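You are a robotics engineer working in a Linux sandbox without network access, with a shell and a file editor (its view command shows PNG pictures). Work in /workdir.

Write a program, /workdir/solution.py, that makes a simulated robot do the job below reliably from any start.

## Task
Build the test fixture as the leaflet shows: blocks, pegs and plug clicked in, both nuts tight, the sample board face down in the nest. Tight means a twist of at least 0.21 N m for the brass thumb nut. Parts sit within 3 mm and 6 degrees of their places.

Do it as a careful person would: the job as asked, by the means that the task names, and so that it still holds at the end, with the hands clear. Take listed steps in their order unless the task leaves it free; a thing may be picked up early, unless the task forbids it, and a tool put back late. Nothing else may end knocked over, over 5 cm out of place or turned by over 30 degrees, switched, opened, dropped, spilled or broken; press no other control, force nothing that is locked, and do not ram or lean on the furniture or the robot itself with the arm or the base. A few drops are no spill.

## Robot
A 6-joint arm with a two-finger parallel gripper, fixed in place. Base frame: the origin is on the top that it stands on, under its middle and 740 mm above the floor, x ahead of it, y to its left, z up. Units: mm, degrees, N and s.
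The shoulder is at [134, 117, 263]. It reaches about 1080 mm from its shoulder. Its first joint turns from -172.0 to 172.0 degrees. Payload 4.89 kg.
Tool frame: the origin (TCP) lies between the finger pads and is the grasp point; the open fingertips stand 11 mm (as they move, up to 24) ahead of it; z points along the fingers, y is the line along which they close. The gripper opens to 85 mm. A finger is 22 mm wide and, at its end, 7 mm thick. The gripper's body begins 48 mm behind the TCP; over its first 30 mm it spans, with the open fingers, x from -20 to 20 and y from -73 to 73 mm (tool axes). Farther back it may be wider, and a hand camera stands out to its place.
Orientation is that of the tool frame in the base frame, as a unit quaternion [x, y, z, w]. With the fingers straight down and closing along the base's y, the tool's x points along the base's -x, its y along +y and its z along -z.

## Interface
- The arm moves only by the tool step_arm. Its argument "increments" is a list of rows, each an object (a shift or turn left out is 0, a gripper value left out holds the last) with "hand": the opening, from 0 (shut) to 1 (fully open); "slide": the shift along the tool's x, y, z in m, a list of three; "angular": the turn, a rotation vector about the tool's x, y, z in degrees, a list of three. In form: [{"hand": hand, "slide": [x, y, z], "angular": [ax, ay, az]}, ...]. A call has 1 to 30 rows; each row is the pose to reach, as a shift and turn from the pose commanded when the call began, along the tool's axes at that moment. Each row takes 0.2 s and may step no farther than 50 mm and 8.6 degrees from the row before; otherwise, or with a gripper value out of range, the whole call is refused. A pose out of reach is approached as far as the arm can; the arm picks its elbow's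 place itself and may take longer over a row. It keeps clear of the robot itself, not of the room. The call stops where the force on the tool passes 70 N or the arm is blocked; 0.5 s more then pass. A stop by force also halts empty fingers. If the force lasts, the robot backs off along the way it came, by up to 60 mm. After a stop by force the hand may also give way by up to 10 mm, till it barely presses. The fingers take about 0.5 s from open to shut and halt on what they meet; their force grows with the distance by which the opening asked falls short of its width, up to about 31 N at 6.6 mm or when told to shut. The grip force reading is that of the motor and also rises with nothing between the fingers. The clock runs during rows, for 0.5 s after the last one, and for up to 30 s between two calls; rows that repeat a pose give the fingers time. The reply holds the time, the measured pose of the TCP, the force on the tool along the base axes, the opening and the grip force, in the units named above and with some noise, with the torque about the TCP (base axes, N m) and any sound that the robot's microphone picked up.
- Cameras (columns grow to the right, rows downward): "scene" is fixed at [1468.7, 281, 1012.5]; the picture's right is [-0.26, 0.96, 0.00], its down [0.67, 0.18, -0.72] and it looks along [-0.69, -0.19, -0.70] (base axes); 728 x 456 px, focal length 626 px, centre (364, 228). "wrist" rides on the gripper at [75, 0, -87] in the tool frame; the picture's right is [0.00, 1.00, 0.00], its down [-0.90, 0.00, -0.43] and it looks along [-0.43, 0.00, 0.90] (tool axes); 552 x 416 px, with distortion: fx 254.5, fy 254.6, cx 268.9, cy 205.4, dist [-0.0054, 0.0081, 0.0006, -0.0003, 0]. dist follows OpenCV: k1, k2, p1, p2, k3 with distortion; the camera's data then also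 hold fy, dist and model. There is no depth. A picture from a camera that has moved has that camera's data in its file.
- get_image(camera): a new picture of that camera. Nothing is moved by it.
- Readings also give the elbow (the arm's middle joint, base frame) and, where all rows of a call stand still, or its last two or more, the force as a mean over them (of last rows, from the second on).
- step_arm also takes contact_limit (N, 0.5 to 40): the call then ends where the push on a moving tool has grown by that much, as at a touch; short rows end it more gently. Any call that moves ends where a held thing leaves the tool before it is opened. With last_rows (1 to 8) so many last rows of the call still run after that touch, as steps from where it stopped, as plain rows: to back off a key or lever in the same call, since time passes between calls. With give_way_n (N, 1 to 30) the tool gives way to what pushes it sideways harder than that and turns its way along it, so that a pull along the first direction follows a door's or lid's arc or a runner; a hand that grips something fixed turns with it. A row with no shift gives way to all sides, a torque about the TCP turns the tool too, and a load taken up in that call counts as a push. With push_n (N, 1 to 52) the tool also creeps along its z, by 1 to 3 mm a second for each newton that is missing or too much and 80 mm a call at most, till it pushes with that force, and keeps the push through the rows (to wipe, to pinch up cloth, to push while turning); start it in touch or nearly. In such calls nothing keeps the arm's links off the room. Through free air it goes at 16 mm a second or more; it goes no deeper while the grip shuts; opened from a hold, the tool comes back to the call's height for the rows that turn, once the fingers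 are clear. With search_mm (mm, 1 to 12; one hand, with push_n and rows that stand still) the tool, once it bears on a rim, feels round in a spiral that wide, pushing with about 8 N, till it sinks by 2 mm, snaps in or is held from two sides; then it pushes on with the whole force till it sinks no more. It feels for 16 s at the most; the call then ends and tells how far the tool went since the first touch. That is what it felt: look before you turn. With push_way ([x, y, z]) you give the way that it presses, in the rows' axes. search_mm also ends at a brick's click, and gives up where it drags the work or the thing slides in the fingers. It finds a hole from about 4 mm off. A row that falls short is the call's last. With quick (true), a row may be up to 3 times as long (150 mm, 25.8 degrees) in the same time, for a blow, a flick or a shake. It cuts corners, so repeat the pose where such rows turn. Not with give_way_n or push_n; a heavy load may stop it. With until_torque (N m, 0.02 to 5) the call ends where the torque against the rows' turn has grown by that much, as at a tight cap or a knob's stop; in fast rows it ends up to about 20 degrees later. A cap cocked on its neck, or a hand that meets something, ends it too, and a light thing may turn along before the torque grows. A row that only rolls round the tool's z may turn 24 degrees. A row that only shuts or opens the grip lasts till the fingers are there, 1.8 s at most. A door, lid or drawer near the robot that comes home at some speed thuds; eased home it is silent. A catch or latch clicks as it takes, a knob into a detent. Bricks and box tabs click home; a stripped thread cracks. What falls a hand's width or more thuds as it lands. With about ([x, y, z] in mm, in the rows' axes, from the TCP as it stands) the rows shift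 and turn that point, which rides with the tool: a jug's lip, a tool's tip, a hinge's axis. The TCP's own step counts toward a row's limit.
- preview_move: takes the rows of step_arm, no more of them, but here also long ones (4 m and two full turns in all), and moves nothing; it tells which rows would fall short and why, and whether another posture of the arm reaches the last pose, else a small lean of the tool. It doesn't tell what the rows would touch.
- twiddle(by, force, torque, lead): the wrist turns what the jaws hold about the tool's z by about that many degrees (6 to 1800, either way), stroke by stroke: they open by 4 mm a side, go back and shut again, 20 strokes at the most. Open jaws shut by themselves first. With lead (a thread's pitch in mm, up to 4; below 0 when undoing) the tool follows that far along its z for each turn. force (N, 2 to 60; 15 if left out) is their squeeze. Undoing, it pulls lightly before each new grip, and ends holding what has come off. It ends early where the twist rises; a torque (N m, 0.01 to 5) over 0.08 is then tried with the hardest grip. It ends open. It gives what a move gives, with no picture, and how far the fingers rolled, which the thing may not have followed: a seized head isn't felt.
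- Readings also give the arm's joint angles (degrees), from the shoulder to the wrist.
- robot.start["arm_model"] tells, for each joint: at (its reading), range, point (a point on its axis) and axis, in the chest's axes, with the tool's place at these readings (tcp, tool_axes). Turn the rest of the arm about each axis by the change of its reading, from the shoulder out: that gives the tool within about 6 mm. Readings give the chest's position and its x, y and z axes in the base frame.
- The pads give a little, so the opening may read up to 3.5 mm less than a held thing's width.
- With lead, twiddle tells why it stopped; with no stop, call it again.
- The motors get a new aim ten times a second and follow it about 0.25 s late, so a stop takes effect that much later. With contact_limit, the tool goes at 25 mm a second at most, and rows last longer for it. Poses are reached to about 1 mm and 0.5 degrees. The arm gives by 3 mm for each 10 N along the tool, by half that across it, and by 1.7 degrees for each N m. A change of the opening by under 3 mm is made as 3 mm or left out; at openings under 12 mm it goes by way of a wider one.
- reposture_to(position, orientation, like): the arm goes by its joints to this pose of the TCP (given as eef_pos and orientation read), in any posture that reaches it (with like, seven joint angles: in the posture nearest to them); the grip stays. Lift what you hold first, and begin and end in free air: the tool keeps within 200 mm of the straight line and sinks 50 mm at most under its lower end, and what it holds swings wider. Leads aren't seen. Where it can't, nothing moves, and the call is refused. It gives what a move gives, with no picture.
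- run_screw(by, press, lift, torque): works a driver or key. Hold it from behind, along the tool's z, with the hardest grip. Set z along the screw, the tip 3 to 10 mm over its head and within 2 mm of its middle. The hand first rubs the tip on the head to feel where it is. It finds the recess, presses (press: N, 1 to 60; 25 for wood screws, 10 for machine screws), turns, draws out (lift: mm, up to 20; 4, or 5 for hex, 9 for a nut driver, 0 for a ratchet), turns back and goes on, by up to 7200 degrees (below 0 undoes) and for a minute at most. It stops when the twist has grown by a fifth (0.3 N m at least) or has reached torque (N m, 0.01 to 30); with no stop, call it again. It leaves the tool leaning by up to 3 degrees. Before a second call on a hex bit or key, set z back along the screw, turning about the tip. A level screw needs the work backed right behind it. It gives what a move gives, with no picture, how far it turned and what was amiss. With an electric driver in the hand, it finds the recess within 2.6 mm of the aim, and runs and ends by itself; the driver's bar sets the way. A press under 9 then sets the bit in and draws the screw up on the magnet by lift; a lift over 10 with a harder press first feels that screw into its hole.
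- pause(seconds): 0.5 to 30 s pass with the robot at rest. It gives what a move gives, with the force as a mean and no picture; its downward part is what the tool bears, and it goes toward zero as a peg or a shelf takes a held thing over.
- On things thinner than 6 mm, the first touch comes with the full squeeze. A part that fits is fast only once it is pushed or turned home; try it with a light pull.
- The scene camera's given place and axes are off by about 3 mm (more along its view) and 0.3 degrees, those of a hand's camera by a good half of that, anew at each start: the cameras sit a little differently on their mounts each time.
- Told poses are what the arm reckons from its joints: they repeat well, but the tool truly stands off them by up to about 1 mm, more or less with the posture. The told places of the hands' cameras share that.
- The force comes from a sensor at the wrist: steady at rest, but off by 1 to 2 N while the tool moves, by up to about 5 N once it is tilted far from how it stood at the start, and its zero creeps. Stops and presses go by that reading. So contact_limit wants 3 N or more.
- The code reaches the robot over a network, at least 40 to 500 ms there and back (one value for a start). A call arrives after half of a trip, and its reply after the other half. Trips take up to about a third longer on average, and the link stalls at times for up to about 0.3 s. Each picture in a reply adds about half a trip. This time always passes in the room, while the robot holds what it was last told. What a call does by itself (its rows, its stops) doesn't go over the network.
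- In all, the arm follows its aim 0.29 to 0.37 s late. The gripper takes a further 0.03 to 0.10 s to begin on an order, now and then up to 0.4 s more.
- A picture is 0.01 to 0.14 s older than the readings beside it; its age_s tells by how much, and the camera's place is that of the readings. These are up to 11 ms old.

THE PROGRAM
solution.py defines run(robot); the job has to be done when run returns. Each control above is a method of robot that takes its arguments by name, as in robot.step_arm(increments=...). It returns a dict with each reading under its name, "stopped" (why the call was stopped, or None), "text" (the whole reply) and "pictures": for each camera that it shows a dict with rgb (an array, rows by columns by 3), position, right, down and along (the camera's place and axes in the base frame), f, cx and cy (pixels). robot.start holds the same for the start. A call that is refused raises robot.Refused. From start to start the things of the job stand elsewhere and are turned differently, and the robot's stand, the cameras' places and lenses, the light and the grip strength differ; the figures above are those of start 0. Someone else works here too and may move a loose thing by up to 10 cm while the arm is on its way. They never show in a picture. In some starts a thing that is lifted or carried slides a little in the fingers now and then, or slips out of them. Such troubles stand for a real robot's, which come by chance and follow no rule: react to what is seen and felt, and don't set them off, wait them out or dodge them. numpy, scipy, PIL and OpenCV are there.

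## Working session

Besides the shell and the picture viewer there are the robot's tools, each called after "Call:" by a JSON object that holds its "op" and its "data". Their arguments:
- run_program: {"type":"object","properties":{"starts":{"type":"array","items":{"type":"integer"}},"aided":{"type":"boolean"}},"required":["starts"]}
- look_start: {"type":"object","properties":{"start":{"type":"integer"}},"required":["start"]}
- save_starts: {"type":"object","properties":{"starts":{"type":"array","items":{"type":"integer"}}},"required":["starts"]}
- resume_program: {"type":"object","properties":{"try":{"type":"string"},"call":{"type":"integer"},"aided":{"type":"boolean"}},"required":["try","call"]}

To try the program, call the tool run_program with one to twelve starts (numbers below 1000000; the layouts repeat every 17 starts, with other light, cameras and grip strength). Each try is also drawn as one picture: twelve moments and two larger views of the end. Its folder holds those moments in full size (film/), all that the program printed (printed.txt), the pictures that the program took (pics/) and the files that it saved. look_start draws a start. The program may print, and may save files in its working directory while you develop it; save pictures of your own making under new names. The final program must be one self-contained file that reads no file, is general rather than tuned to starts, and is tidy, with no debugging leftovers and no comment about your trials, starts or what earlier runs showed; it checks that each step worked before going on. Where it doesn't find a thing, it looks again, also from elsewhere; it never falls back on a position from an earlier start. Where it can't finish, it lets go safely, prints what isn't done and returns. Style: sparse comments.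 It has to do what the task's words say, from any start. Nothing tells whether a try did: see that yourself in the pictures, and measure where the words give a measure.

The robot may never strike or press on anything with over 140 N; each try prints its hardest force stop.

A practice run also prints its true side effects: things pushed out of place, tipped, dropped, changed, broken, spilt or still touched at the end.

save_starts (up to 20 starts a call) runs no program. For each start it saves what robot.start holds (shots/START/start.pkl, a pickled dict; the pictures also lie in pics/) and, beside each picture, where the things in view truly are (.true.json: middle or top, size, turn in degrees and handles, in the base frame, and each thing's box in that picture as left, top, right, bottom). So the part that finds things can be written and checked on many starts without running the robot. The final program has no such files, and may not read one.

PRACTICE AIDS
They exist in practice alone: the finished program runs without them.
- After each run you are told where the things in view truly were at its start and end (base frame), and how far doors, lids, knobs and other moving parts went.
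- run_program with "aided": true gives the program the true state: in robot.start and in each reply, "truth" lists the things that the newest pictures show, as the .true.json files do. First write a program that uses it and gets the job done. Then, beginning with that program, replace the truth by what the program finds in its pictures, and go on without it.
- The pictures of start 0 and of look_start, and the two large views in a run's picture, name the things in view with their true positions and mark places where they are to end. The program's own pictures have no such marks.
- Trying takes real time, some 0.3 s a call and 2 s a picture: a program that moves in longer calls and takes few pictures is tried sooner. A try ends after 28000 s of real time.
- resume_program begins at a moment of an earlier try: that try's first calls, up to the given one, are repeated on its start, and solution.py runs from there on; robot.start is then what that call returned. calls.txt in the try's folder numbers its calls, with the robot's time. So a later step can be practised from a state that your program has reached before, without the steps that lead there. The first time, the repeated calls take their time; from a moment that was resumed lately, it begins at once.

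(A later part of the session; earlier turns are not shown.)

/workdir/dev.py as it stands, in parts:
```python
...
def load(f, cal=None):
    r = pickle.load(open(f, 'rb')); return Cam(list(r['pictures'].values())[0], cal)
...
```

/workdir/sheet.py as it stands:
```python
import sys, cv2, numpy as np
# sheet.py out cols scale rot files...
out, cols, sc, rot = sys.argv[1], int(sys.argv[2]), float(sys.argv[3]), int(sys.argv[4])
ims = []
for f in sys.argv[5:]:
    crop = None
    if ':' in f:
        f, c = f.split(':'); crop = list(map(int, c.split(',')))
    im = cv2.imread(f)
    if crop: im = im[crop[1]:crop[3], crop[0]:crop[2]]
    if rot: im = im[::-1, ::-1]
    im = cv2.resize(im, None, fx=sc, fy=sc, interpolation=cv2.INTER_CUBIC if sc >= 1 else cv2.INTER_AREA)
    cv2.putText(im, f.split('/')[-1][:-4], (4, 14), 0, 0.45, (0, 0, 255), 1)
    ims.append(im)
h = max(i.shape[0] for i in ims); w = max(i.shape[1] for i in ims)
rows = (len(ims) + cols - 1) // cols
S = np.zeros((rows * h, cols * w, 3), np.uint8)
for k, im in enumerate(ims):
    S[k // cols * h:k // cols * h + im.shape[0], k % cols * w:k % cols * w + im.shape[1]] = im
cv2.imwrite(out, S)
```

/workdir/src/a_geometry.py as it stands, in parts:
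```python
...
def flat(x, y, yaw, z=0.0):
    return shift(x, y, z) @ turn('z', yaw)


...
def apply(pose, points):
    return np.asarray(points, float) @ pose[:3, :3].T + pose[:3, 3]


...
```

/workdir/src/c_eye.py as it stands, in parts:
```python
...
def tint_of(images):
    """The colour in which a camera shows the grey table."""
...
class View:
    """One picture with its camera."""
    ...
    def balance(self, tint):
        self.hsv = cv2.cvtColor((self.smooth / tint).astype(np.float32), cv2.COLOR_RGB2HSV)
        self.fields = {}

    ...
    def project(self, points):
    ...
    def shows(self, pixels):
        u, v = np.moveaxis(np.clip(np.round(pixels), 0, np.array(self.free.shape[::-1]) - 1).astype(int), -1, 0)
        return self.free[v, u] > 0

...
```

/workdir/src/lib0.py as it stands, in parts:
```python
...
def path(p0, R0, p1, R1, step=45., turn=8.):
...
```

Call:
{"op": "run_program", "data": {"starts": [0,1,2,3,4,5,8,9,12,13,14,15], "aided": true}}

```text
start 0: the program ran to its end; ended at 51 s after 19 calls; force stops 0; side effects: none; picture: runs/016_start0/film.png
truly, at the start (base frame, mm): nest plate middle [645.0, 337.0, 16.0], turned 25.0 degrees; green spring middle [683.0, 158.0, 19.0], turned 41.0 degrees; green spring middle [713.0, 184.0, 19.0], turned 41.0 degrees; green spring middle [743.0, 210.0, 19.0], turned 41.0 degrees; green spring middle [774.0, 236.0, 19.0], turned 41.0 degrees; sample board middle [284.0, -3.0, 19.0], turned -61.0 degrees; red probe block middle [318.0, -185.0, 23.0], turned 43.0 degrees; yellow probe block middle [374.0, -134.0, 23.0], turned 43.0 degrees; blue probe block middle [262.0, -236.0, 23.0], turned 43.0 degrees; coil coupler middle [290.0, -211.0, 19.0], turned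 43.0 degrees; brass thumb nut middle [842.0, 229.0, 21.0], turned 41.0 degrees; brass thumb nut middle [810.0, 267.0, 21.0], turned 41.0 degrees; white guide peg middle [715.0, 120.0, 18.0], turned 41.0 degrees; white guide peg middle [745.0, 146.0, 18.0], turned 41.0 degrees; white guide peg middle [776.0, 172.0, 18.0], turned 41.0 degrees; white guide peg middle [806.0, 198.0, 18.0], turned 41.0 degrees
truly, at the end (base frame, mm): nest plate middle [645.0, 337.0, 16.0], turned 25.0 degrees; green spring middle [683.0, 158.0, 19.0], turned 41.0 degrees; green spring middle [713.0, 184.0, 19.0], turned 41.0 degrees; green spring middle [743.0, 210.0, 19.0], turned 41.0 degrees; green spring middle [774.0, 236.0, 19.0], turned 41.0 degrees; sample board middle [284.0, -3.0, 19.0], turned -61.0 degrees; red probe block middle [318.0, -185.0, 23.0], turned 43.0 degrees; yellow probe block middle [374.0, -134.0, 23.0], turned 43.0 degrees; blue probe block middle [262.0, -236.0, 23.0], turned 43.0 degrees; coil coupler middle [290.0, -211.0, 19.0], turned 43.0 degrees; brass thumb nut middle [842.0, 229.0, 21.0], turned 41.0 degrees; brass thumb nut middle [810.0, 267.0, 21.0], turned 41.0 degrees; white guide peg middle [715.0, 120.0, 18.0], turned 41.0 degrees; white guide peg middle [745.0, 146.0, 18.0], turned 41.0 degrees; white guide peg middle [776.0, 172.0, 18.0], turned 41.0 degrees; white guide peg middle [806.0, 198.0, 18.0], turned 41.0 degrees
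[460.  90.] 45.0 0.90140295

start 1: the program ran to its end; ended at 42 s after 18 calls; force stops 0; side effects: none; picture: runs/016_start1/film.png
truly, at the start (base frame, mm): nest plate middle [286.0, -156.0, 16.0], turned 87.0 degrees; green spring middle [441.0, -330.0, 19.0], turned 92.0 degrees; green spring middle [440.0, -290.0, 19.0], turned 92.0 degrees; green spring middle [439.0, -250.0, 19.0], turned 92.0 degrees; green spring middle [438.0, -210.0, 19.0], turned 92.0 degrees; sample board middle [262.0, -733.0, 19.0], turned 4.0 degrees; red probe block middle [390.0, -760.0, 23.0], turned 113.0 degrees; yellow probe block middle [360.0, -690.0, 23.0], turned 113.0 degrees; blue probe block middle [420.0, -830.0, 23.0], turned 113.0 degrees; coil coupler middle [405.0, -795.0, 19.0], turned 113.0 degrees; brass thumb nut middle [486.0, -161.0, 21.0], turned 92.0 degrees; brass thumb nut middle [436.0, -163.0, 21.0], turned 92.0 degrees; white guide peg middle [491.0, -328.0, 18.0], turned 92.0 degrees; white guide peg middle [490.0, -288.0, 18.0], turned 92.0 degrees; white guide peg middle [489.0, -248.0, 18.0], turned 92.0 degrees; white guide peg middle [488.0, -208.0, 18.0], turned 92.0 degrees
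truly, at the end (base frame, mm): nest plate middle [286.0, -156.0, 16.0], turned 87.0 degrees; green spring middle [441.0, -330.0, 19.0], turned 92.0 degrees; green spring middle [440.0, -290.0, 19.0], turned 92.0 degrees; green spring middle [439.0, -250.0, 19.0], turned 92.0 degrees; green spring middle [438.0, -210.0, 19.0], turned 92.0 degrees; sample board middle [262.0, -733.0, 19.0], turned 4.0 degrees; red probe block middle [390.0, -760.0, 23.0], turned 113.0 degrees; yellow probe block middle [360.0, -690.0, 23.0], turned 113.0 degrees; blue probe block middle [420.0, -830.0, 23.0], turned 113.0 degrees; coil coupler middle [405.0, -795.0, 19.0], turned 113.0 degrees; brass thumb nut middle [486.0, -161.0, 21.0], turned 92.0 degrees; brass thumb nut middle [436.0, -163.0, 21.0], turned 92.0 degrees; white guide peg middle [491.0, -328.0, 18.0], turned 92.0 degrees; white guide peg middle [490.0, -288.0, 18.0], turned 92.0 degrees; white guide peg middle [489.0, -248.0, 18.0], turned 92.0 degrees; white guide peg middle [488.0, -208.0, 18.0], turned 92.0 degrees
[ 315. -460.] 90.0 0.90803355

start 2: the program ran to its end; ended at 47 s after 19 calls; force stops 0; side effects: none; picture: runs/016_start2/film.png
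truly, at the start (base frame, mm): nest plate middle [622.0, 418.0, 16.0], turned 53.0 degrees; green spring middle [710.0, 179.0, 19.0], turned 63.0 degrees; green spring middle [728.0, 215.0, 19.0], turned 63.0 degrees; green spring middle [746.0, 251.0, 19.0], turned 63.0 degrees; green spring middle [764.0, 286.0, 19.0], turned 63.0 degrees; sample board middle [205.0, -106.0, 19.0], turned -22.0 degrees; red probe block middle [302.0, -199.0, 23.0], turned 64.0 degrees; yellow probe block middle [335.0, -131.0, 23.0], turned 64.0 degrees; blue probe block middle [269.0, -268.0, 23.0], turned 64.0 degrees; coil coupler middle [286.0, -234.0, 19.0], turned 64.0 degrees; brass thumb nut middle [830.0, 306.0, 21.0], turned 63.0 degrees; brass thumb nut middle [785.0, 328.0, 21.0], turned 63.0 degrees; white guide peg middle [754.0, 157.0, 18.0], turned 63.0 degrees; white guide peg middle [772.0, 192.0, 18.0], turned 63.0 degrees; white guide peg middle [790.0, 228.0, 18.0], turned 63.0 degrees; white guide peg middle [808.0, 264.0, 18.0], turned 63.0 degrees
truly, at the end (base frame, mm): nest plate middle [622.0, 418.0, 16.0], turned 53.0 degrees; green spring middle [710.0, 179.0, 19.0], turned 63.0 degrees; green spring middle [728.0, 215.0, 19.0], turned 63.0 degrees; green spring middle [746.0, 251.0, 19.0], turned 63.0 degrees; green spring middle [764.0, 286.0, 19.0], turned 63.0 degrees; sample board middle [205.0, -106.0, 19.0], turned -22.0 degrees; red probe block middle [302.0, -199.0, 23.0], turned 64.0 degrees; yellow probe block middle [335.0, -131.0, 23.0], turned 64.0 degrees; blue probe block middle [269.0, -268.0, 23.0], turned 64.0 degrees; coil coupler middle [286.0, -234.0, 19.0], turned 64.0 degrees; brass thumb nut middle [830.0, 306.0,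 21.0], turned 63.0 degrees; brass thumb nut middle [785.0, 328.0, 21.0], turned 63.0 degrees; white guide peg middle [754.0, 157.0, 18.0], turned 63.0 degrees; white guide peg middle [772.0, 192.0, 18.0], turned 63.0 degrees; white guide peg middle [790.0, 228.0, 18.0], turned 63.0 degrees; white guide peg middle [808.0, 264.0, 18.0], turned 63.0 degrees
[475.  80.] 45.0 0.9140602

start 3: the program ran to its end; ended at 42 s after 19 calls; force stops 0; side effects: none; picture: runs/016_start3/film.png
truly, at the start (base frame, mm): nest plate middle [621.0, 417.0, 16.0], turned 65.0 degrees; green spring middle [715.0, 164.0, 19.0], turned 61.0 degrees; green spring middle [734.0, 199.0, 19.0], turned 61.0 degrees; green spring middle [754.0, 234.0, 19.0], turned 61.0 degrees; green spring middle [773.0, 269.0, 19.0], turned 61.0 degrees; sample board middle [271.0, -117.0, 19.0], turned -23.0 degrees; red probe block middle [363.0, -210.0, 23.0], turned 46.0 degrees; yellow probe block middle [416.0, -156.0, 23.0], turned 46.0 degrees; blue probe block middle [310.0, -265.0, 23.0], turned 46.0 degrees; coil coupler middle [337.0, -238.0, 19.0], turned 46.0 degrees; brass thumb nut middle [840.0, 285.0, 21.0], turned 61.0 degrees; brass thumb nut middle [796.0, 310.0, 21.0], turned 61.0 degrees; white guide peg middle [758.0, 140.0, 18.0], turned 61.0 degrees; white guide peg middle [778.0, 175.0, 18.0], turned 61.0 degrees; white guide peg middle [797.0, 210.0, 18.0], turned 61.0 degrees; white guide peg middle [817.0, 244.0, 18.0], turned 61.0 degrees
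truly, at the end (base frame, mm): nest plate middle [621.0, 417.0, 16.0], turned 65.0 degrees; green spring middle [715.0, 164.0, 19.0], turned 61.0 degrees; green spring middle [734.0, 199.0, 19.0], turned 61.0 degrees; green spring middle [754.0, 234.0, 19.0], turned 61.0 degrees; green spring middle [773.0, 269.0, 19.0], turned 61.0 degrees; sample board middle [271.0, -117.0, 19.0], turned -23.0 degrees; red probe block middle [363.0, -210.0, 23.0], turned 46.0 degrees; yellow probe block middle [416.0, -156.0, 23.0], turned 46.0 degrees; blue probe block middle [310.0, -265.0, 23.0], turned 46.0 degrees; coil coupler middle [337.0, -238.0, 19.0], turned 46.0 degrees; brass thumb nut middle [840.0, 285.0, 21.0], turned 61.0 degrees; brass thumb nut middle [796.0, 310.0, 21.0], turned 61.0 degrees; white guide peg middle [758.0, 140.0, 18.0], turned 61.0 degrees; white guide peg middle [778.0, 175.0, 18.0], turned 61.0 degrees; white guide peg middle [797.0, 210.0, 18.0], turned 61.0 degrees; white guide peg middle [817.0, 244.0, 18.0], turned 61.0 degrees
[465.  80.] 45.0 0.90259236

start 4: the program ran to its end; ended at 50 s after 19 calls; force stops 0; side effects: none; picture: runs/016_start4/film.png
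truly, at the start (base frame, mm): nest plate middle [668.0, 387.0, 16.0], turned 20.0 degrees; green spring middle [734.0, 172.0, 19.0], turned 46.0 degrees; green spring middle [761.0, 201.0, 19.0], turned 46.0 degrees; green spring middle [789.0, 230.0, 19.0], turned 46.0 degrees; green spring middle [817.0, 259.0, 19.0], turned 46.0 degrees; sample board middle [253.0, -132.0, 19.0], turned -77.0 degrees; red probe block middle [353.0, -232.0, 23.0], turned 34.0 degrees; yellow probe block middle [416.0, -190.0, 23.0], turned 34.0 degrees; blue probe block middle [290.0, -275.0, 23.0], turned 34.0 degrees; coil coupler middle [322.0, -254.0, 19.0], turned 34.0 degrees; brass thumb nut middle [885.0, 258.0, 21.0], turned 46.0 degrees; brass thumb nut middle [849.0, 292.0, 21.0], turned 46.0 degrees; white guide peg middle [770.0, 137.0, 18.0], turned 46.0 degrees; white guide peg middle [798.0, 166.0, 18.0], turned 46.0 degrees; white guide peg middle [825.0, 195.0, 18.0], turned 46.0 degrees; white guide peg middle [853.0, 224.0, 18.0], turned 46.0 degrees
truly, at the end (base frame, mm): nest plate middle [668.0, 387.0, 16.0], turned 20.0 degrees; green spring middle [734.0, 172.0, 19.0], turned 46.0 degrees; green spring middle [761.0, 201.0, 19.0], turned 46.0 degrees; green spring middle [789.0, 230.0, 19.0], turned 46.0 degrees; green spring middle [817.0, 259.0, 19.0], turned 46.0 degrees; sample board middle [253.0, -132.0, 19.0], turned -77.0 degrees; red probe block middle [353.0, -232.0, 23.0], turned 34.0 degrees; yellow probe block middle [416.0, -190.0, 23.0], turned 34.0 degrees; blue probe block middle [290.0, -275.0, 23.0], turned 34.0 degrees; coil coupler middle [322.0, -254.0, 19.0], turned 34.0 degrees; brass thumb nut middle [885.0, 258.0,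 21.0], turned 46.0 degrees; brass thumb nut middle [849.0, 292.0, 21.0], turned 46.0 degrees; white guide peg middle [770.0, 137.0, 18.0], turned 46.0 degrees; white guide peg middle [798.0, 166.0, 18.0], turned 46.0 degrees; white guide peg middle [825.0, 195.0, 18.0], turned 46.0 degrees; white guide peg middle [853.0, 224.0, 18.0], turned 46.0 degrees
[460.  80.] 45.0 0.83059114

start 5: the program ran to its end; ended at 48 s after 19 calls; force stops 0; side effects: none; picture: runs/016_start5/film.png
truly, at the start (base frame, mm): nest plate middle [654.0, 379.0, 16.0], turned 73.0 degrees; green spring middle [662.0, 114.0, 19.0], turned 43.0 degrees; green spring middle [691.0, 141.0, 19.0], turned 43.0 degrees; green spring middle [720.0, 169.0, 19.0], turned 43.0 degrees; green spring middle [749.0, 196.0, 19.0], turned 43.0 degrees; sample board middle [227.0, -99.0, 19.0], turned -40.0 degrees; red probe block middle [437.0, -157.0, 23.0], turned 39.0 degrees; yellow probe block middle [496.0, -109.0, 23.0], turned 39.0 degrees; blue probe block middle [378.0, -205.0, 23.0], turned 39.0 degrees; coil coupler middle [407.0, -181.0, 19.0], turned 39.0 degrees; brass thumb nut middle [818.0, 191.0, 21.0], turned 43.0 degrees; brass thumb nut middle [784.0, 228.0, 21.0], turned 43.0 degrees; white guide peg middle [696.0, 77.0, 18.0], turned 43.0 degrees; white guide peg middle [725.0, 105.0, 18.0], turned 43.0 degrees; white guide peg middle [754.0, 132.0, 18.0], turned 43.0 degrees; white guide peg middle [783.0, 159.0, 18.0], turned 43.0 degrees
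truly, at the end (base frame, mm): nest plate middle [654.0, 379.0, 16.0], turned 73.0 degrees; green spring middle [662.0, 114.0, 19.0], turned 43.0 degrees; green spring middle [691.0, 141.0, 19.0], turned 43.0 degrees; green spring middle [720.0, 169.0, 19.0], turned 43.0 degrees; green spring middle [749.0, 196.0, 19.0], turned 43.0 degrees; sample board middle [227.0, -99.0, 19.0], turned -40.0 degrees; red probe block middle [437.0, -157.0, 23.0], turned 39.0 degrees; yellow probe block middle [496.0, -109.0, 23.0], turned 39.0 degrees; blue probe block middle [378.0, -205.0, 23.0], turned 39.0 degrees; coil coupler middle [407.0, -181.0, 19.0], turned 39.0 degrees; brass thumb nut middle [818.0, 191.0, 21.0], turned 43.0 degrees; brass thumb nut middle [784.0, 228.0, 21.0], turned 43.0 degrees; white guide peg middle [696.0, 77.0, 18.0], turned 43.0 degrees; white guide peg middle [725.0, 105.0, 18.0], turned 43.0 degrees; white guide peg middle [754.0, 132.0, 18.0], turned 43.0 degrees; white guide peg middle [783.0, 159.0, 18.0], turned 43.0 degrees
[460.  95.] 45.0 0.35057783

start 8: the program ran to its end; ended at 39 s after 18 calls; force stops 0; side effects: none; picture: runs/016_start8/film.png
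truly, at the start (base frame, mm): nest plate middle [259.0, -206.0, 16.0], turned 99.0 degrees; green spring middle [425.0, -308.0, 19.0], turned 94.0 degrees; green spring middle [423.0, -268.0, 19.0], turned 94.0 degrees; green spring middle [420.0, -229.0, 19.0], turned 94.0 degrees; green spring middle [417.0, -189.0, 19.0], turned 94.0 degrees; sample board middle [157.0, -648.0, 19.0], turned -7.0 degrees; red probe block middle [367.0, -779.0, 23.0], turned 90.0 degrees; yellow probe block middle [367.0, -703.0, 23.0], turned 90.0 degrees; blue probe block middle [367.0, -855.0, 23.0], turned 90.0 degrees; coil coupler middle [367.0, -817.0, 19.0], turned 90.0 degrees; brass thumb nut middle [463.0, -138.0, 21.0], turned 94.0 degrees; brass thumb nut middle [414.0, -142.0, 21.0], turned 94.0 degrees; white guide peg middle [475.0, -305.0, 18.0], turned 94.0 degrees; white guide peg middle [473.0, -265.0, 18.0], turned 94.0 degrees; white guide peg middle [470.0, -225.0, 18.0], turned 94.0 degrees; white guide peg middle [467.0, -185.0, 18.0], turned 94.0 degrees
truly, at the end (base frame, mm): nest plate middle [259.0, -206.0, 16.0], turned 99.0 degrees; green spring middle [425.0, -308.0, 19.0], turned 94.0 degrees; green spring middle [423.0, -268.0, 19.0], turned 94.0 degrees; green spring middle [420.0, -229.0, 19.0], turned 94.0 degrees; green spring middle [417.0, -189.0, 19.0], turned 94.0 degrees; sample board middle [157.0, -648.0, 19.0], turned -7.0 degrees; red probe block middle [367.0, -779.0, 23.0], turned 90.0 degrees; yellow probe block middle [367.0, -703.0, 23.0], turned 90.0 degrees; blue probe block middle [367.0, -855.0, 23.0], turned 90.0 degrees; coil coupler middle [367.0, -817.0, 19.0], turned 90.0 degrees; brass thumb nut middle [463.0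, -138.0, 21.0], turned 94.0 degrees; brass thumb nut middle [414.0, -142.0, 21.0], turned 94.0 degrees; white guide peg middle [475.0, -305.0, 18.0], turned 94.0 degrees; white guide peg middle [473.0, -265.0, 18.0], turned 94.0 degrees; white guide peg middle [470.0, -225.0, 18.0], turned 94.0 degrees; white guide peg middle [467.0, -185.0, 18.0], turned 94.0 degrees
[ 325. -460.] 90.0 0.8832154

start 9: the program ran to its end; ended at 45 s after 19 calls; force stops 0; side effects: none; picture: runs/016_start9/film.png
truly, at the start (base frame, mm): nest plate middle [622.0, 386.0, 16.0], turned 30.0 degrees; green spring middle [673.0, 225.0, 19.0], turned 40.0 degrees; green spring middle [703.0, 251.0, 19.0], turned 40.0 degrees; green spring middle [734.0, 276.0, 19.0], turned 40.0 degrees; green spring middle [765.0, 302.0, 19.0], turned 40.0 degrees; sample board middle [274.0, -43.0, 19.0], turned -21.0 degrees; red probe block middle [300.0, -223.0, 23.0], turned 66.0 degrees; yellow probe block middle [331.0, -154.0, 23.0], turned 66.0 degrees; blue probe block middle [269.0, -293.0, 23.0], turned 66.0 degrees; coil coupler middle [285.0, -258.0, 19.0], turned 66.0 degrees; brass thumb nut middle [833.0, 293.0, 21.0], turned 40.0 degrees; brass thumb nut middle [801.0, 332.0, 21.0], turned 40.0 degrees; white guide peg middle [705.0, 187.0, 18.0], turned 40.0 degrees; white guide peg middle [735.0, 212.0, 18.0], turned 40.0 degrees; white guide peg middle [766.0, 238.0, 18.0], turned 40.0 degrees; white guide peg middle [797.0, 263.0, 18.0], turned 40.0 degrees
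truly, at the end (base frame, mm): nest plate middle [622.0, 386.0, 16.0], turned 30.0 degrees; green spring middle [673.0, 225.0, 19.0], turned 40.0 degrees; green spring middle [703.0, 251.0, 19.0], turned 40.0 degrees; green spring middle [734.0, 276.0, 19.0], turned 40.0 degrees; green spring middle [765.0, 302.0, 19.0], turned 40.0 degrees; sample board middle [287.0, -53.0, 19.0], turned -39.0 degrees; red probe block middle [300.0, -223.0, 23.0], turned 66.0 degrees; yellow probe block middle [331.0, -154.0, 23.0], turned 66.0 degrees; blue probe block middle [269.0, -293.0, 23.0], turned 66.0 degrees; coil coupler middle [285.0, -258.0, 19.0], turned 66.0 degrees; brass thumb nut middle [833.0, 293.0, 21.0], turned 40.0 degrees; brass thumb nut middle [801.0, 332.0, 21.0], turned 40.0 degrees; white guide peg middle [705.0, 187.0, 18.0], turned 40.0 degrees; white guide peg middle [735.0, 212.0, 18.0], turned 40.0 degrees; white guide peg middle [766.0, 238.0, 18.0], turned 40.0 degrees; white guide peg middle [797.0, 263.0, 18.0], turned 40.0 degrees
[475.  85.] 45.0 0.8304165

start 12: the program ran to its end; ended at 44 s after 19 calls; force stops 0; side effects: none; picture: runs/016_start12/film.png
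truly, at the start (base frame, mm): nest plate middle [651.0, 398.0, 16.0], turned 50.0 degrees; green spring middle [711.0, 247.0, 19.0], turned 27.0 degrees; green spring middle [746.0, 265.0, 19.0], turned 27.0 degrees; green spring middle [782.0, 283.0, 19.0], turned 27.0 degrees; green spring middle [818.0, 301.0, 19.0], turned 27.0 degrees; sample board middle [271.0, -79.0, 19.0], turned -61.0 degrees; red probe block middle [393.0, -177.0, 23.0], turned 64.0 degrees; yellow probe block middle [427.0, -109.0, 23.0], turned 64.0 degrees; blue probe block middle [359.0, -245.0, 23.0], turned 64.0 degrees; coil coupler middle [376.0, -211.0, 19.0], turned 64.0 degrees; brass thumb nut middle [882.0, 277.0, 21.0], turned 27.0 degrees; brass thumb nut middle [860.0, 322.0, 21.0], turned 27.0 degrees; white guide peg middle [733.0, 202.0, 18.0], turned 27.0 degrees; white guide peg middle [769.0, 220.0, 18.0], turned 27.0 degrees; white guide peg middle [805.0, 238.0, 18.0], turned 27.0 degrees; white guide peg middle [840.0, 256.0, 18.0], turned 27.0 degrees
truly, at the end (base frame, mm): nest plate middle [651.0, 398.0, 16.0], turned 50.0 degrees; green spring middle [711.0, 247.0, 19.0], turned 27.0 degrees; green spring middle [746.0, 265.0, 19.0], turned 27.0 degrees; green spring middle [782.0, 283.0, 19.0], turned 27.0 degrees; green spring middle [818.0, 301.0, 19.0], turned 27.0 degrees; sample board middle [271.0, -79.0, 19.0], turned -61.0 degrees; red probe block middle [393.0, -177.0, 23.0], turned 64.0 degrees; yellow probe block middle [427.0, -109.0, 23.0], turned 64.0 degrees; blue probe block middle [359.0, -245.0, 23.0], turned 64.0 degrees; coil coupler middle [376.0, -211.0, 19.0], turned 64.0 degrees; brass thumb nut middle [882.0, 277.0, 21.0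], turned 27.0 degrees; brass thumb nut middle [860.0, 322.0, 21.0], turned 27.0 degrees; white guide peg middle [733.0, 202.0, 18.0], turned 27.0 degrees; white guide peg middle [769.0, 220.0, 18.0], turned 27.0 degrees; white guide peg middle [805.0, 238.0, 18.0], turned 27.0 degrees; white guide peg middle [840.0, 256.0, 18.0], turned 27.0 degrees
[475. 100.] 45.0 0.66359425

start 13: the program ran to its end; ended at 48 s after 19 calls; force stops 0; side effects: none; picture: runs/016_start13/film.png
truly, at the start (base frame, mm): nest plate middle [674.0, 328.0, 16.0], turned 30.0 degrees; green spring middle [703.0, 166.0, 19.0], turned 47.0 degrees; green spring middle [730.0, 195.0, 19.0], turned 47.0 degrees; green spring middle [758.0, 224.0, 19.0], turned 47.0 degrees; green spring middle [785.0, 254.0, 19.0], turned 47.0 degrees; sample board middle [323.0, -110.0, 19.0], turned -83.0 degrees; red probe block middle [357.0, -249.0, 23.0], turned 40.0 degrees; yellow probe block middle [416.0, -200.0, 23.0], turned 40.0 degrees; blue probe block middle [299.0, -298.0, 23.0], turned 40.0 degrees; coil coupler middle [328.0, -273.0, 19.0], turned 40.0 degrees; brass thumb nut middle [854.0, 254.0, 21.0], turned 47.0 degrees; brass thumb nut middle [817.0, 288.0, 21.0], turned 47.0 degrees; white guide peg middle [740.0, 132.0, 18.0], turned 47.0 degrees; white guide peg middle [767.0, 161.0, 18.0], turned 47.0 degrees; white guide peg middle [794.0, 190.0, 18.0], turned 47.0 degrees; white guide peg middle [822.0, 219.0, 18.0], turned 47.0 degrees
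truly, at the end (base frame, mm): nest plate middle [674.0, 328.0, 16.0], turned 30.0 degrees; green spring middle [703.0, 166.0, 19.0], turned 47.0 degrees; green spring middle [730.0, 195.0, 19.0], turned 47.0 degrees; green spring middle [758.0, 224.0, 19.0], turned 47.0 degrees; green spring middle [785.0, 254.0, 19.0], turned 47.0 degrees; sample board middle [323.0, -110.0, 19.0], turned -83.0 degrees; red probe block middle [357.0, -249.0, 23.0], turned 40.0 degrees; yellow probe block middle [416.0, -200.0, 23.0], turned 40.0 degrees; blue probe block middle [299.0, -298.0, 23.0], turned 40.0 degrees; coil coupler middle [328.0, -273.0, 19.0], turned 40.0 degrees; brass thumb nut middle [854.0, 254.0, 21.0], turned 47.0 degrees; brass thumb nut middle [817.0, 288.0, 21.0], turned 47.0 degrees; white guide peg middle [740.0, 132.0, 18.0], turned 47.0 degrees; white guide peg middle [767.0, 161.0, 18.0], turned 47.0 degrees; white guide peg middle [794.0, 190.0, 18.0], turned 47.0 degrees; white guide peg middle [822.0, 219.0, 18.0], turned 47.0 degrees
[470.  85.] 45.0 0.90149605

start 14: the program ran to its end; ended at 44 s after 19 calls; force stops 0; side effects: none; picture: runs/016_start14/film.png
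truly, at the start (base frame, mm): nest plate middle [632.0, 394.0, 16.0], turned 60.0 degrees; green spring middle [650.0, 205.0, 19.0], turned 25.0 degrees; green spring middle [686.0, 222.0, 19.0], turned 25.0 degrees; green spring middle [723.0, 239.0, 19.0], turned 25.0 degrees; green spring middle [759.0, 256.0, 19.0], turned 25.0 degrees; sample board middle [251.0, -43.0, 19.0], turned -39.0 degrees; red probe block middle [331.0, -139.0, 23.0], turned 38.0 degrees; yellow probe block middle [391.0, -92.0, 23.0], turned 38.0 degrees; blue probe block middle [271.0, -186.0, 23.0], turned 38.0 degrees; coil coupler middle [301.0, -163.0, 19.0], turned 38.0 degrees; brass thumb nut middle [823.0, 231.0, 21.0], turned 25.0 degrees; brass thumb nut middle [801.0, 276.0, 21.0], turned 25.0 degrees; white guide peg middle [671.0, 160.0, 18.0], turned 25.0 degrees; white guide peg middle [707.0, 177.0, 18.0], turned 25.0 degrees; white guide peg middle [744.0, 194.0, 18.0], turned 25.0 degrees; white guide peg middle [780.0, 211.0, 18.0], turned 25.0 degrees
truly, at the end (base frame, mm): nest plate middle [632.0, 394.0, 16.0], turned 60.0 degrees; green spring middle [650.0, 205.0, 19.0], turned 25.0 degrees; green spring middle [686.0, 222.0, 19.0], turned 25.0 degrees; green spring middle [723.0, 239.0, 19.0], turned 25.0 degrees; green spring middle [759.0, 256.0, 19.0], turned 25.0 degrees; sample board middle [251.0, -43.0, 19.0], turned -39.0 degrees; red probe block middle [331.0, -139.0, 23.0], turned 38.0 degrees; yellow probe block middle [391.0, -92.0, 23.0], turned 38.0 degrees; blue probe block middle [271.0, -186.0, 23.0], turned 38.0 degrees; coil coupler middle [301.0, -163.0, 19.0], turned 38.0 degrees; brass thumb nut middle [823.0, 231.0, 21.0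], turned 25.0 degrees; brass thumb nut middle [801.0, 276.0, 21.0], turned 25.0 degrees; white guide peg middle [671.0, 160.0, 18.0], turned 25.0 degrees; white guide peg middle [707.0, 177.0, 18.0], turned 25.0 degrees; white guide peg middle [744.0, 194.0, 18.0], turned 25.0 degrees; white guide peg middle [780.0, 211.0, 18.0], turned 25.0 degrees
[480.  80.] 45.0 0.90933424

start 15: the program ran to its end; ended at 44 s after 19 calls; force stops 0; side effects: none; picture: runs/016_start15/film.png
truly, at the start (base frame, mm): nest plate middle [640.0, 324.0, 16.0], turned 44.0 degrees; green spring middle [636.0, 89.0, 19.0], turned 45.0 degrees; green spring middle [664.0, 118.0, 19.0], turned 45.0 degrees; green spring middle [693.0, 146.0, 19.0], turned 45.0 degrees; green spring middle [721.0, 174.0, 19.0], turned 45.0 degrees; sample board middle [238.0, -26.0, 19.0], turned -78.0 degrees; red probe block middle [320.0, -201.0, 23.0], turned 42.0 degrees; yellow probe block middle [376.0, -149.0, 23.0], turned 42.0 degrees; blue probe block middle [264.0, -252.0, 23.0], turned 42.0 degrees; coil coupler middle [292.0, -226.0, 19.0], turned 42.0 degrees; brass thumb nut middle [790.0, 171.0, 21.0], turned 45.0 degrees; brass thumb nut middle [755.0, 207.0, 21.0], turned 45.0 degrees; white guide peg middle [671.0, 54.0, 18.0], turned 45.0 degrees; white guide peg middle [699.0, 82.0, 18.0], turned 45.0 degrees; white guide peg middle [728.0, 110.0, 18.0], turned 45.0 degrees; white guide peg middle [756.0, 138.0, 18.0], turned 45.0 degrees
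truly, at the end (base frame, mm): nest plate middle [640.0, 324.0, 16.0], turned 44.0 degrees; green spring middle [636.0, 89.0, 19.0], turned 45.0 degrees; green spring middle [664.0, 118.0, 19.0], turned 45.0 degrees; green spring middle [693.0, 146.0, 19.0], turned 45.0 degrees; green spring middle [721.0, 174.0, 19.0], turned 45.0 degrees; sample board middle [238.0, -26.0, 19.0], turned -78.0 degrees; red probe block middle [320.0, -201.0, 23.0], turned 42.0 degrees; yellow probe block middle [376.0, -149.0, 23.0], turned 42.0 degrees; blue probe block middle [264.0, -252.0, 23.0], turned 42.0 degrees; coil coupler middle [292.0, -226.0, 19.0], turned 42.0 degrees; brass thumb nut middle [790.0, 171.0, 21.0], turned 45.0 degrees; brass thumb nut middle [755.0, 207.0, 21.0], turned 45.0 degrees; white guide peg middle [671.0, 54.0, 18.0], turned 45.0 degrees; white guide peg middle [699.0, 82.0, 18.0], turned 45.0 degrees; white guide peg middle [728.0, 110.0, 18.0], turned 45.0 degrees; white guide peg middle [756.0, 138.0, 18.0], turned 45.0 degrees
[475.  85.] 45.0 0.9108601
```

```bash
cd /workdir && python sheet.py v/a.png 4 0.85 0 runs/016_start9/{high0,high1,high2,high3,cal0,cal1,cal2}.png runs/016_start5/{high0,high1,high2,high3,cal0}.png runs/016_start8/{high0,high1,high2,cal0}.png; ls runs/016_start8/*.pkl runs/016_start9/*.pkl | xargs -n1 basename | tr '\n' ' '
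```

```text
cal0.pkl cal1.pkl cal2.pkl high0.pkl high1.pkl high2.pkl high3.pkl scene.pkl cal0.pkl cal1.pkl cal2.pkl high0.pkl high1.pkl high2.pkl high3.pkl scene.pkl 
```

View /workdir/v/a.png

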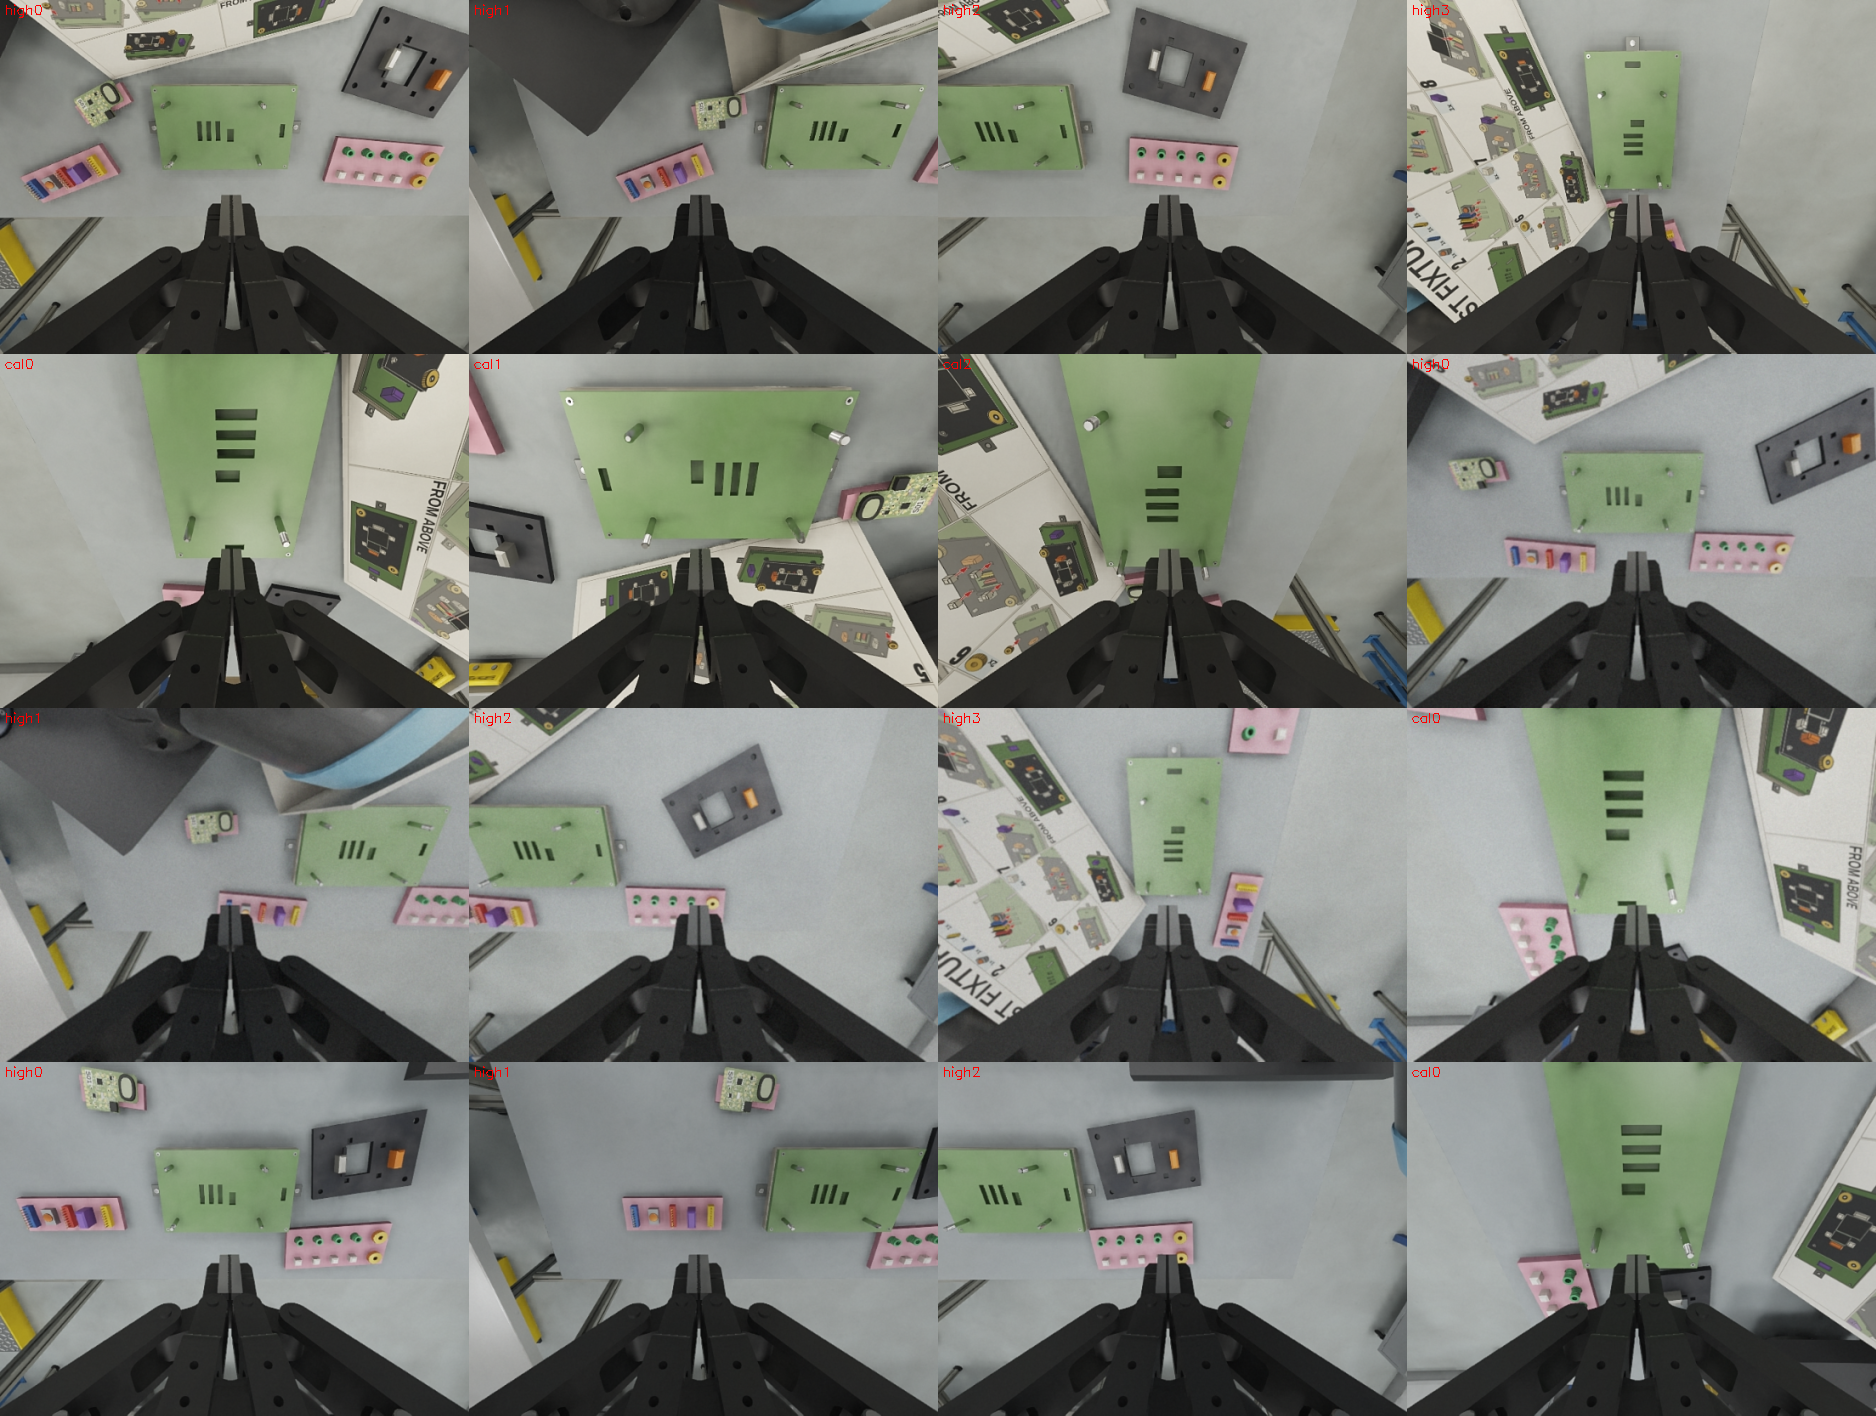

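```bash
cd /workdir && cat > devlib.py <<'E'
import pickle, glob, sys, time, os
for f in ('a_geometry','b_arm','c_eye','d_find'):
    if os.path.exists(f'/workdir/src/{f}.py'): exec(open(f'/workdir/src/{f}.py').read())
np.set_printoptions(suppress=True, precision=2, linewidth=170)
def loadv(f):
    r = pickle.load(open(f,'rb')); cam = list(r['pictures'])[0]
    v = View(r['pictures'][cam], r['tool'] if cam=='wrist' else None, r['opening']); v.truth = r.get('truth', []); v.r = r
    return v
def save(name, ims, cols=1):
    h = max(i.shape[0] for i in ims); w = max(i.shape[1] for i in ims)
    S = np.zeros(((len(ims) + cols - 1) // cols * h, cols * w, 3), np.uint8)
    for k, im in enumerate(ims): S[k // cols * h:k // cols * h + im.shape[0], k % cols * w:k % cols * w + im.shape[1]] = im
    cv2.imwrite(name, S[..., ::-1])
def draw(v, models, sc=1, mask=True):
    im = v.rgb.copy()
    if mask: im[v.free == 0, 2] = 120
    im = cv2.resize(im, None, fx=sc, fy=sc, interpolation=cv2.INTER_CUBIC)
    for m in models:
        for u in (v.project(m[:, :3]) + .5) * sc - .5:
            if abs(u).max() < 9000: cv2.circle(im, tuple(np.round(u).astype(int)), 1 if sc > 1 else 0, (255, 0, 0), -1)
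    return im
E
cat > t5.py <<'E'
from devlib import *
S={'nest plate':('plate',10,[(75,0),(0,50),(-75,20)]),'green spring':('spring',30,[(6,0),(-6,0),(0,6)]),'red probe block':('red',28,[(4,10),(-4,-10)]),'yellow probe block':('yellow',28,[(4,10),(-4,-10)]),'blue probe block':('blue',28,[(4,10),(-4,-10)]),'coil coupler':('orange',31,[(0,0)]),'brass thumb nut':('nut',28,[(9,0),(-9,0),(0,9)]),'white guide peg':('peg',30,[(0,0)]),'coding plug':('plug',48,[(0,0)]),'sample board':('face',18,[(-10,-10),(10,-15),(0,-25),(-10,0)]),'spring holder':('pink',14,[(0,0),(50,0)]),'probe block holder':('pink1',14,[(19,28),(-57,-28)])}
for s in (0,1,2,3,4,5,8,9,12,13,14,15):
    V=[loadv(f'runs/016_start{s}/high{i}.pkl') for i in range(3)]
    tint=tint_of([v.rgb for v in V]); o={}
    for v in V[1:]:
        v.balance(tint)
        for t in v.truth:
            if t['name'] in S:
                n,z,pts=S[t['name']]; P=apply(flat(*t['centre'][:2],t['yaw'],z),[(x,y,0) for x,y in pts]); px=v.project(P)
                for u in px[v.shows(px)].round().astype(int): o.setdefault(n,[]).append(v.hsv[u[1],u[0]])
    print(s,tint.round(),' '.join('%s %d/%.2f/%.2f'%(k,*np.median([(((a[0]+30)%360-30) if k=='red' else a[0],a[1],a[2]) for a in o[k]],0)) for k in sorted(o)))
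E
python t5.py
```

```text
0 [167. 171. 171.] blue 235/0.31/0.85 face 66/0.11/1.07 nut 46/0.45/1.26 orange 31/0.61/1.12 peg 343/0.06/1.16 plate 325/0.04/0.70 red 10/0.46/1.01 spring 128/0.19/0.98 yellow 43/0.44/1.13
1 [194. 193. 192.] blue 268/0.26/0.96 face 62/0.11/1.06 nut 49/0.12/1.31 orange 31/0.55/1.23 peg 13/0.04/1.30 plate 278/0.03/0.59 red 7/0.38/1.11 spring 127/0.18/1.00 yellow 45/0.46/1.18
2 [153. 154. 148.] blue 271/0.29/0.99 face 63/0.17/1.06 nut 41/0.32/1.24 orange 33/0.49/1.23 peg 332/0.04/1.29 plate 312/0.03/0.61 red 7/0.47/1.08 spring 128/0.24/0.83 yellow 42/0.51/1.13
3 [162. 178. 189.] blue 229/0.20/0.97 face 62/0.14/1.05 nut 39/0.28/1.38 orange 29/0.34/1.41 peg 15/0.10/1.33 plate 232/0.06/0.64 spring 116/0.13/0.92 yellow 42/0.46/1.23
4 [173. 171. 167.] blue 240/0.22/0.88 face 65/0.16/0.99 nut 62/0.04/1.48 orange 32/0.32/1.32 peg 343/0.11/1.30 plate 305/0.03/0.63 spring 127/0.25/0.81 yellow 32/0.36/1.14
5 [159. 162. 162.] face 60/0.13/0.95 nut 43/0.30/1.32 orange 32/0.31/1.11 peg 358/0.07/1.24 plate 274/0.03/0.68 red 7/0.36/1.02 spring 124/0.13/0.98 yellow 39/0.50/1.15
8 [148. 154. 154.] blue 246/0.31/0.92 face 62/0.14/1.09 nut 45/0.49/1.29 orange 29/0.66/1.19 peg 179/0.07/1.38 plate 280/0.03/0.58 red 6/0.55/1.01 spring 129/0.21/1.00 yellow 44/0.60/1.12
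9 [148. 150. 143.] blue 246/0.36/0.77 face 63/0.15/1.07 nut 44/0.51/1.24 orange 27/0.62/1.17 peg 339/0.05/1.39 plate 292/0.02/0.59 red 7/0.53/1.08 spring 126/0.21/0.99 yellow 42/0.57/1.14
12 [175. 173. 168.] blue 221/0.44/1.02 face 62/0.12/1.15 nut 44/0.32/1.32 peg 348/0.03/1.30 plate 312/0.03/0.74 spring 129/0.26/0.91 yellow 45/0.49/1.29
13 [173. 177. 178.] blue 234/0.24/1.00 face 63/0.12/1.08 nut 44/0.32/1.29 orange 31/0.37/1.33 peg 3/0.06/1.30 plate 266/0.04/0.58 red 4/0.35/1.13 spring 131/0.19/0.90
14 [175. 167. 162.] blue 228/0.32/0.94 face 67/0.15/1.10 nut 47/0.37/1.29 orange 31/0.56/1.33 peg 353/0.05/1.32 plate 283/0.04/0.57 red 6/0.53/1.11 spring 124/0.18/0.93 yellow 41/0.50/1.23
15 [143. 151. 153.] blue 231/0.32/0.84 face 59/0.17/1.06 nut 41/0.34/1.38 orange 26/0.61/1.34 peg 177/0.12/1.34 plate 263/0.03/0.57 red 8/0.50/1.19 spring 126/0.23/0.85 yellow 32/0.46/1.30
```

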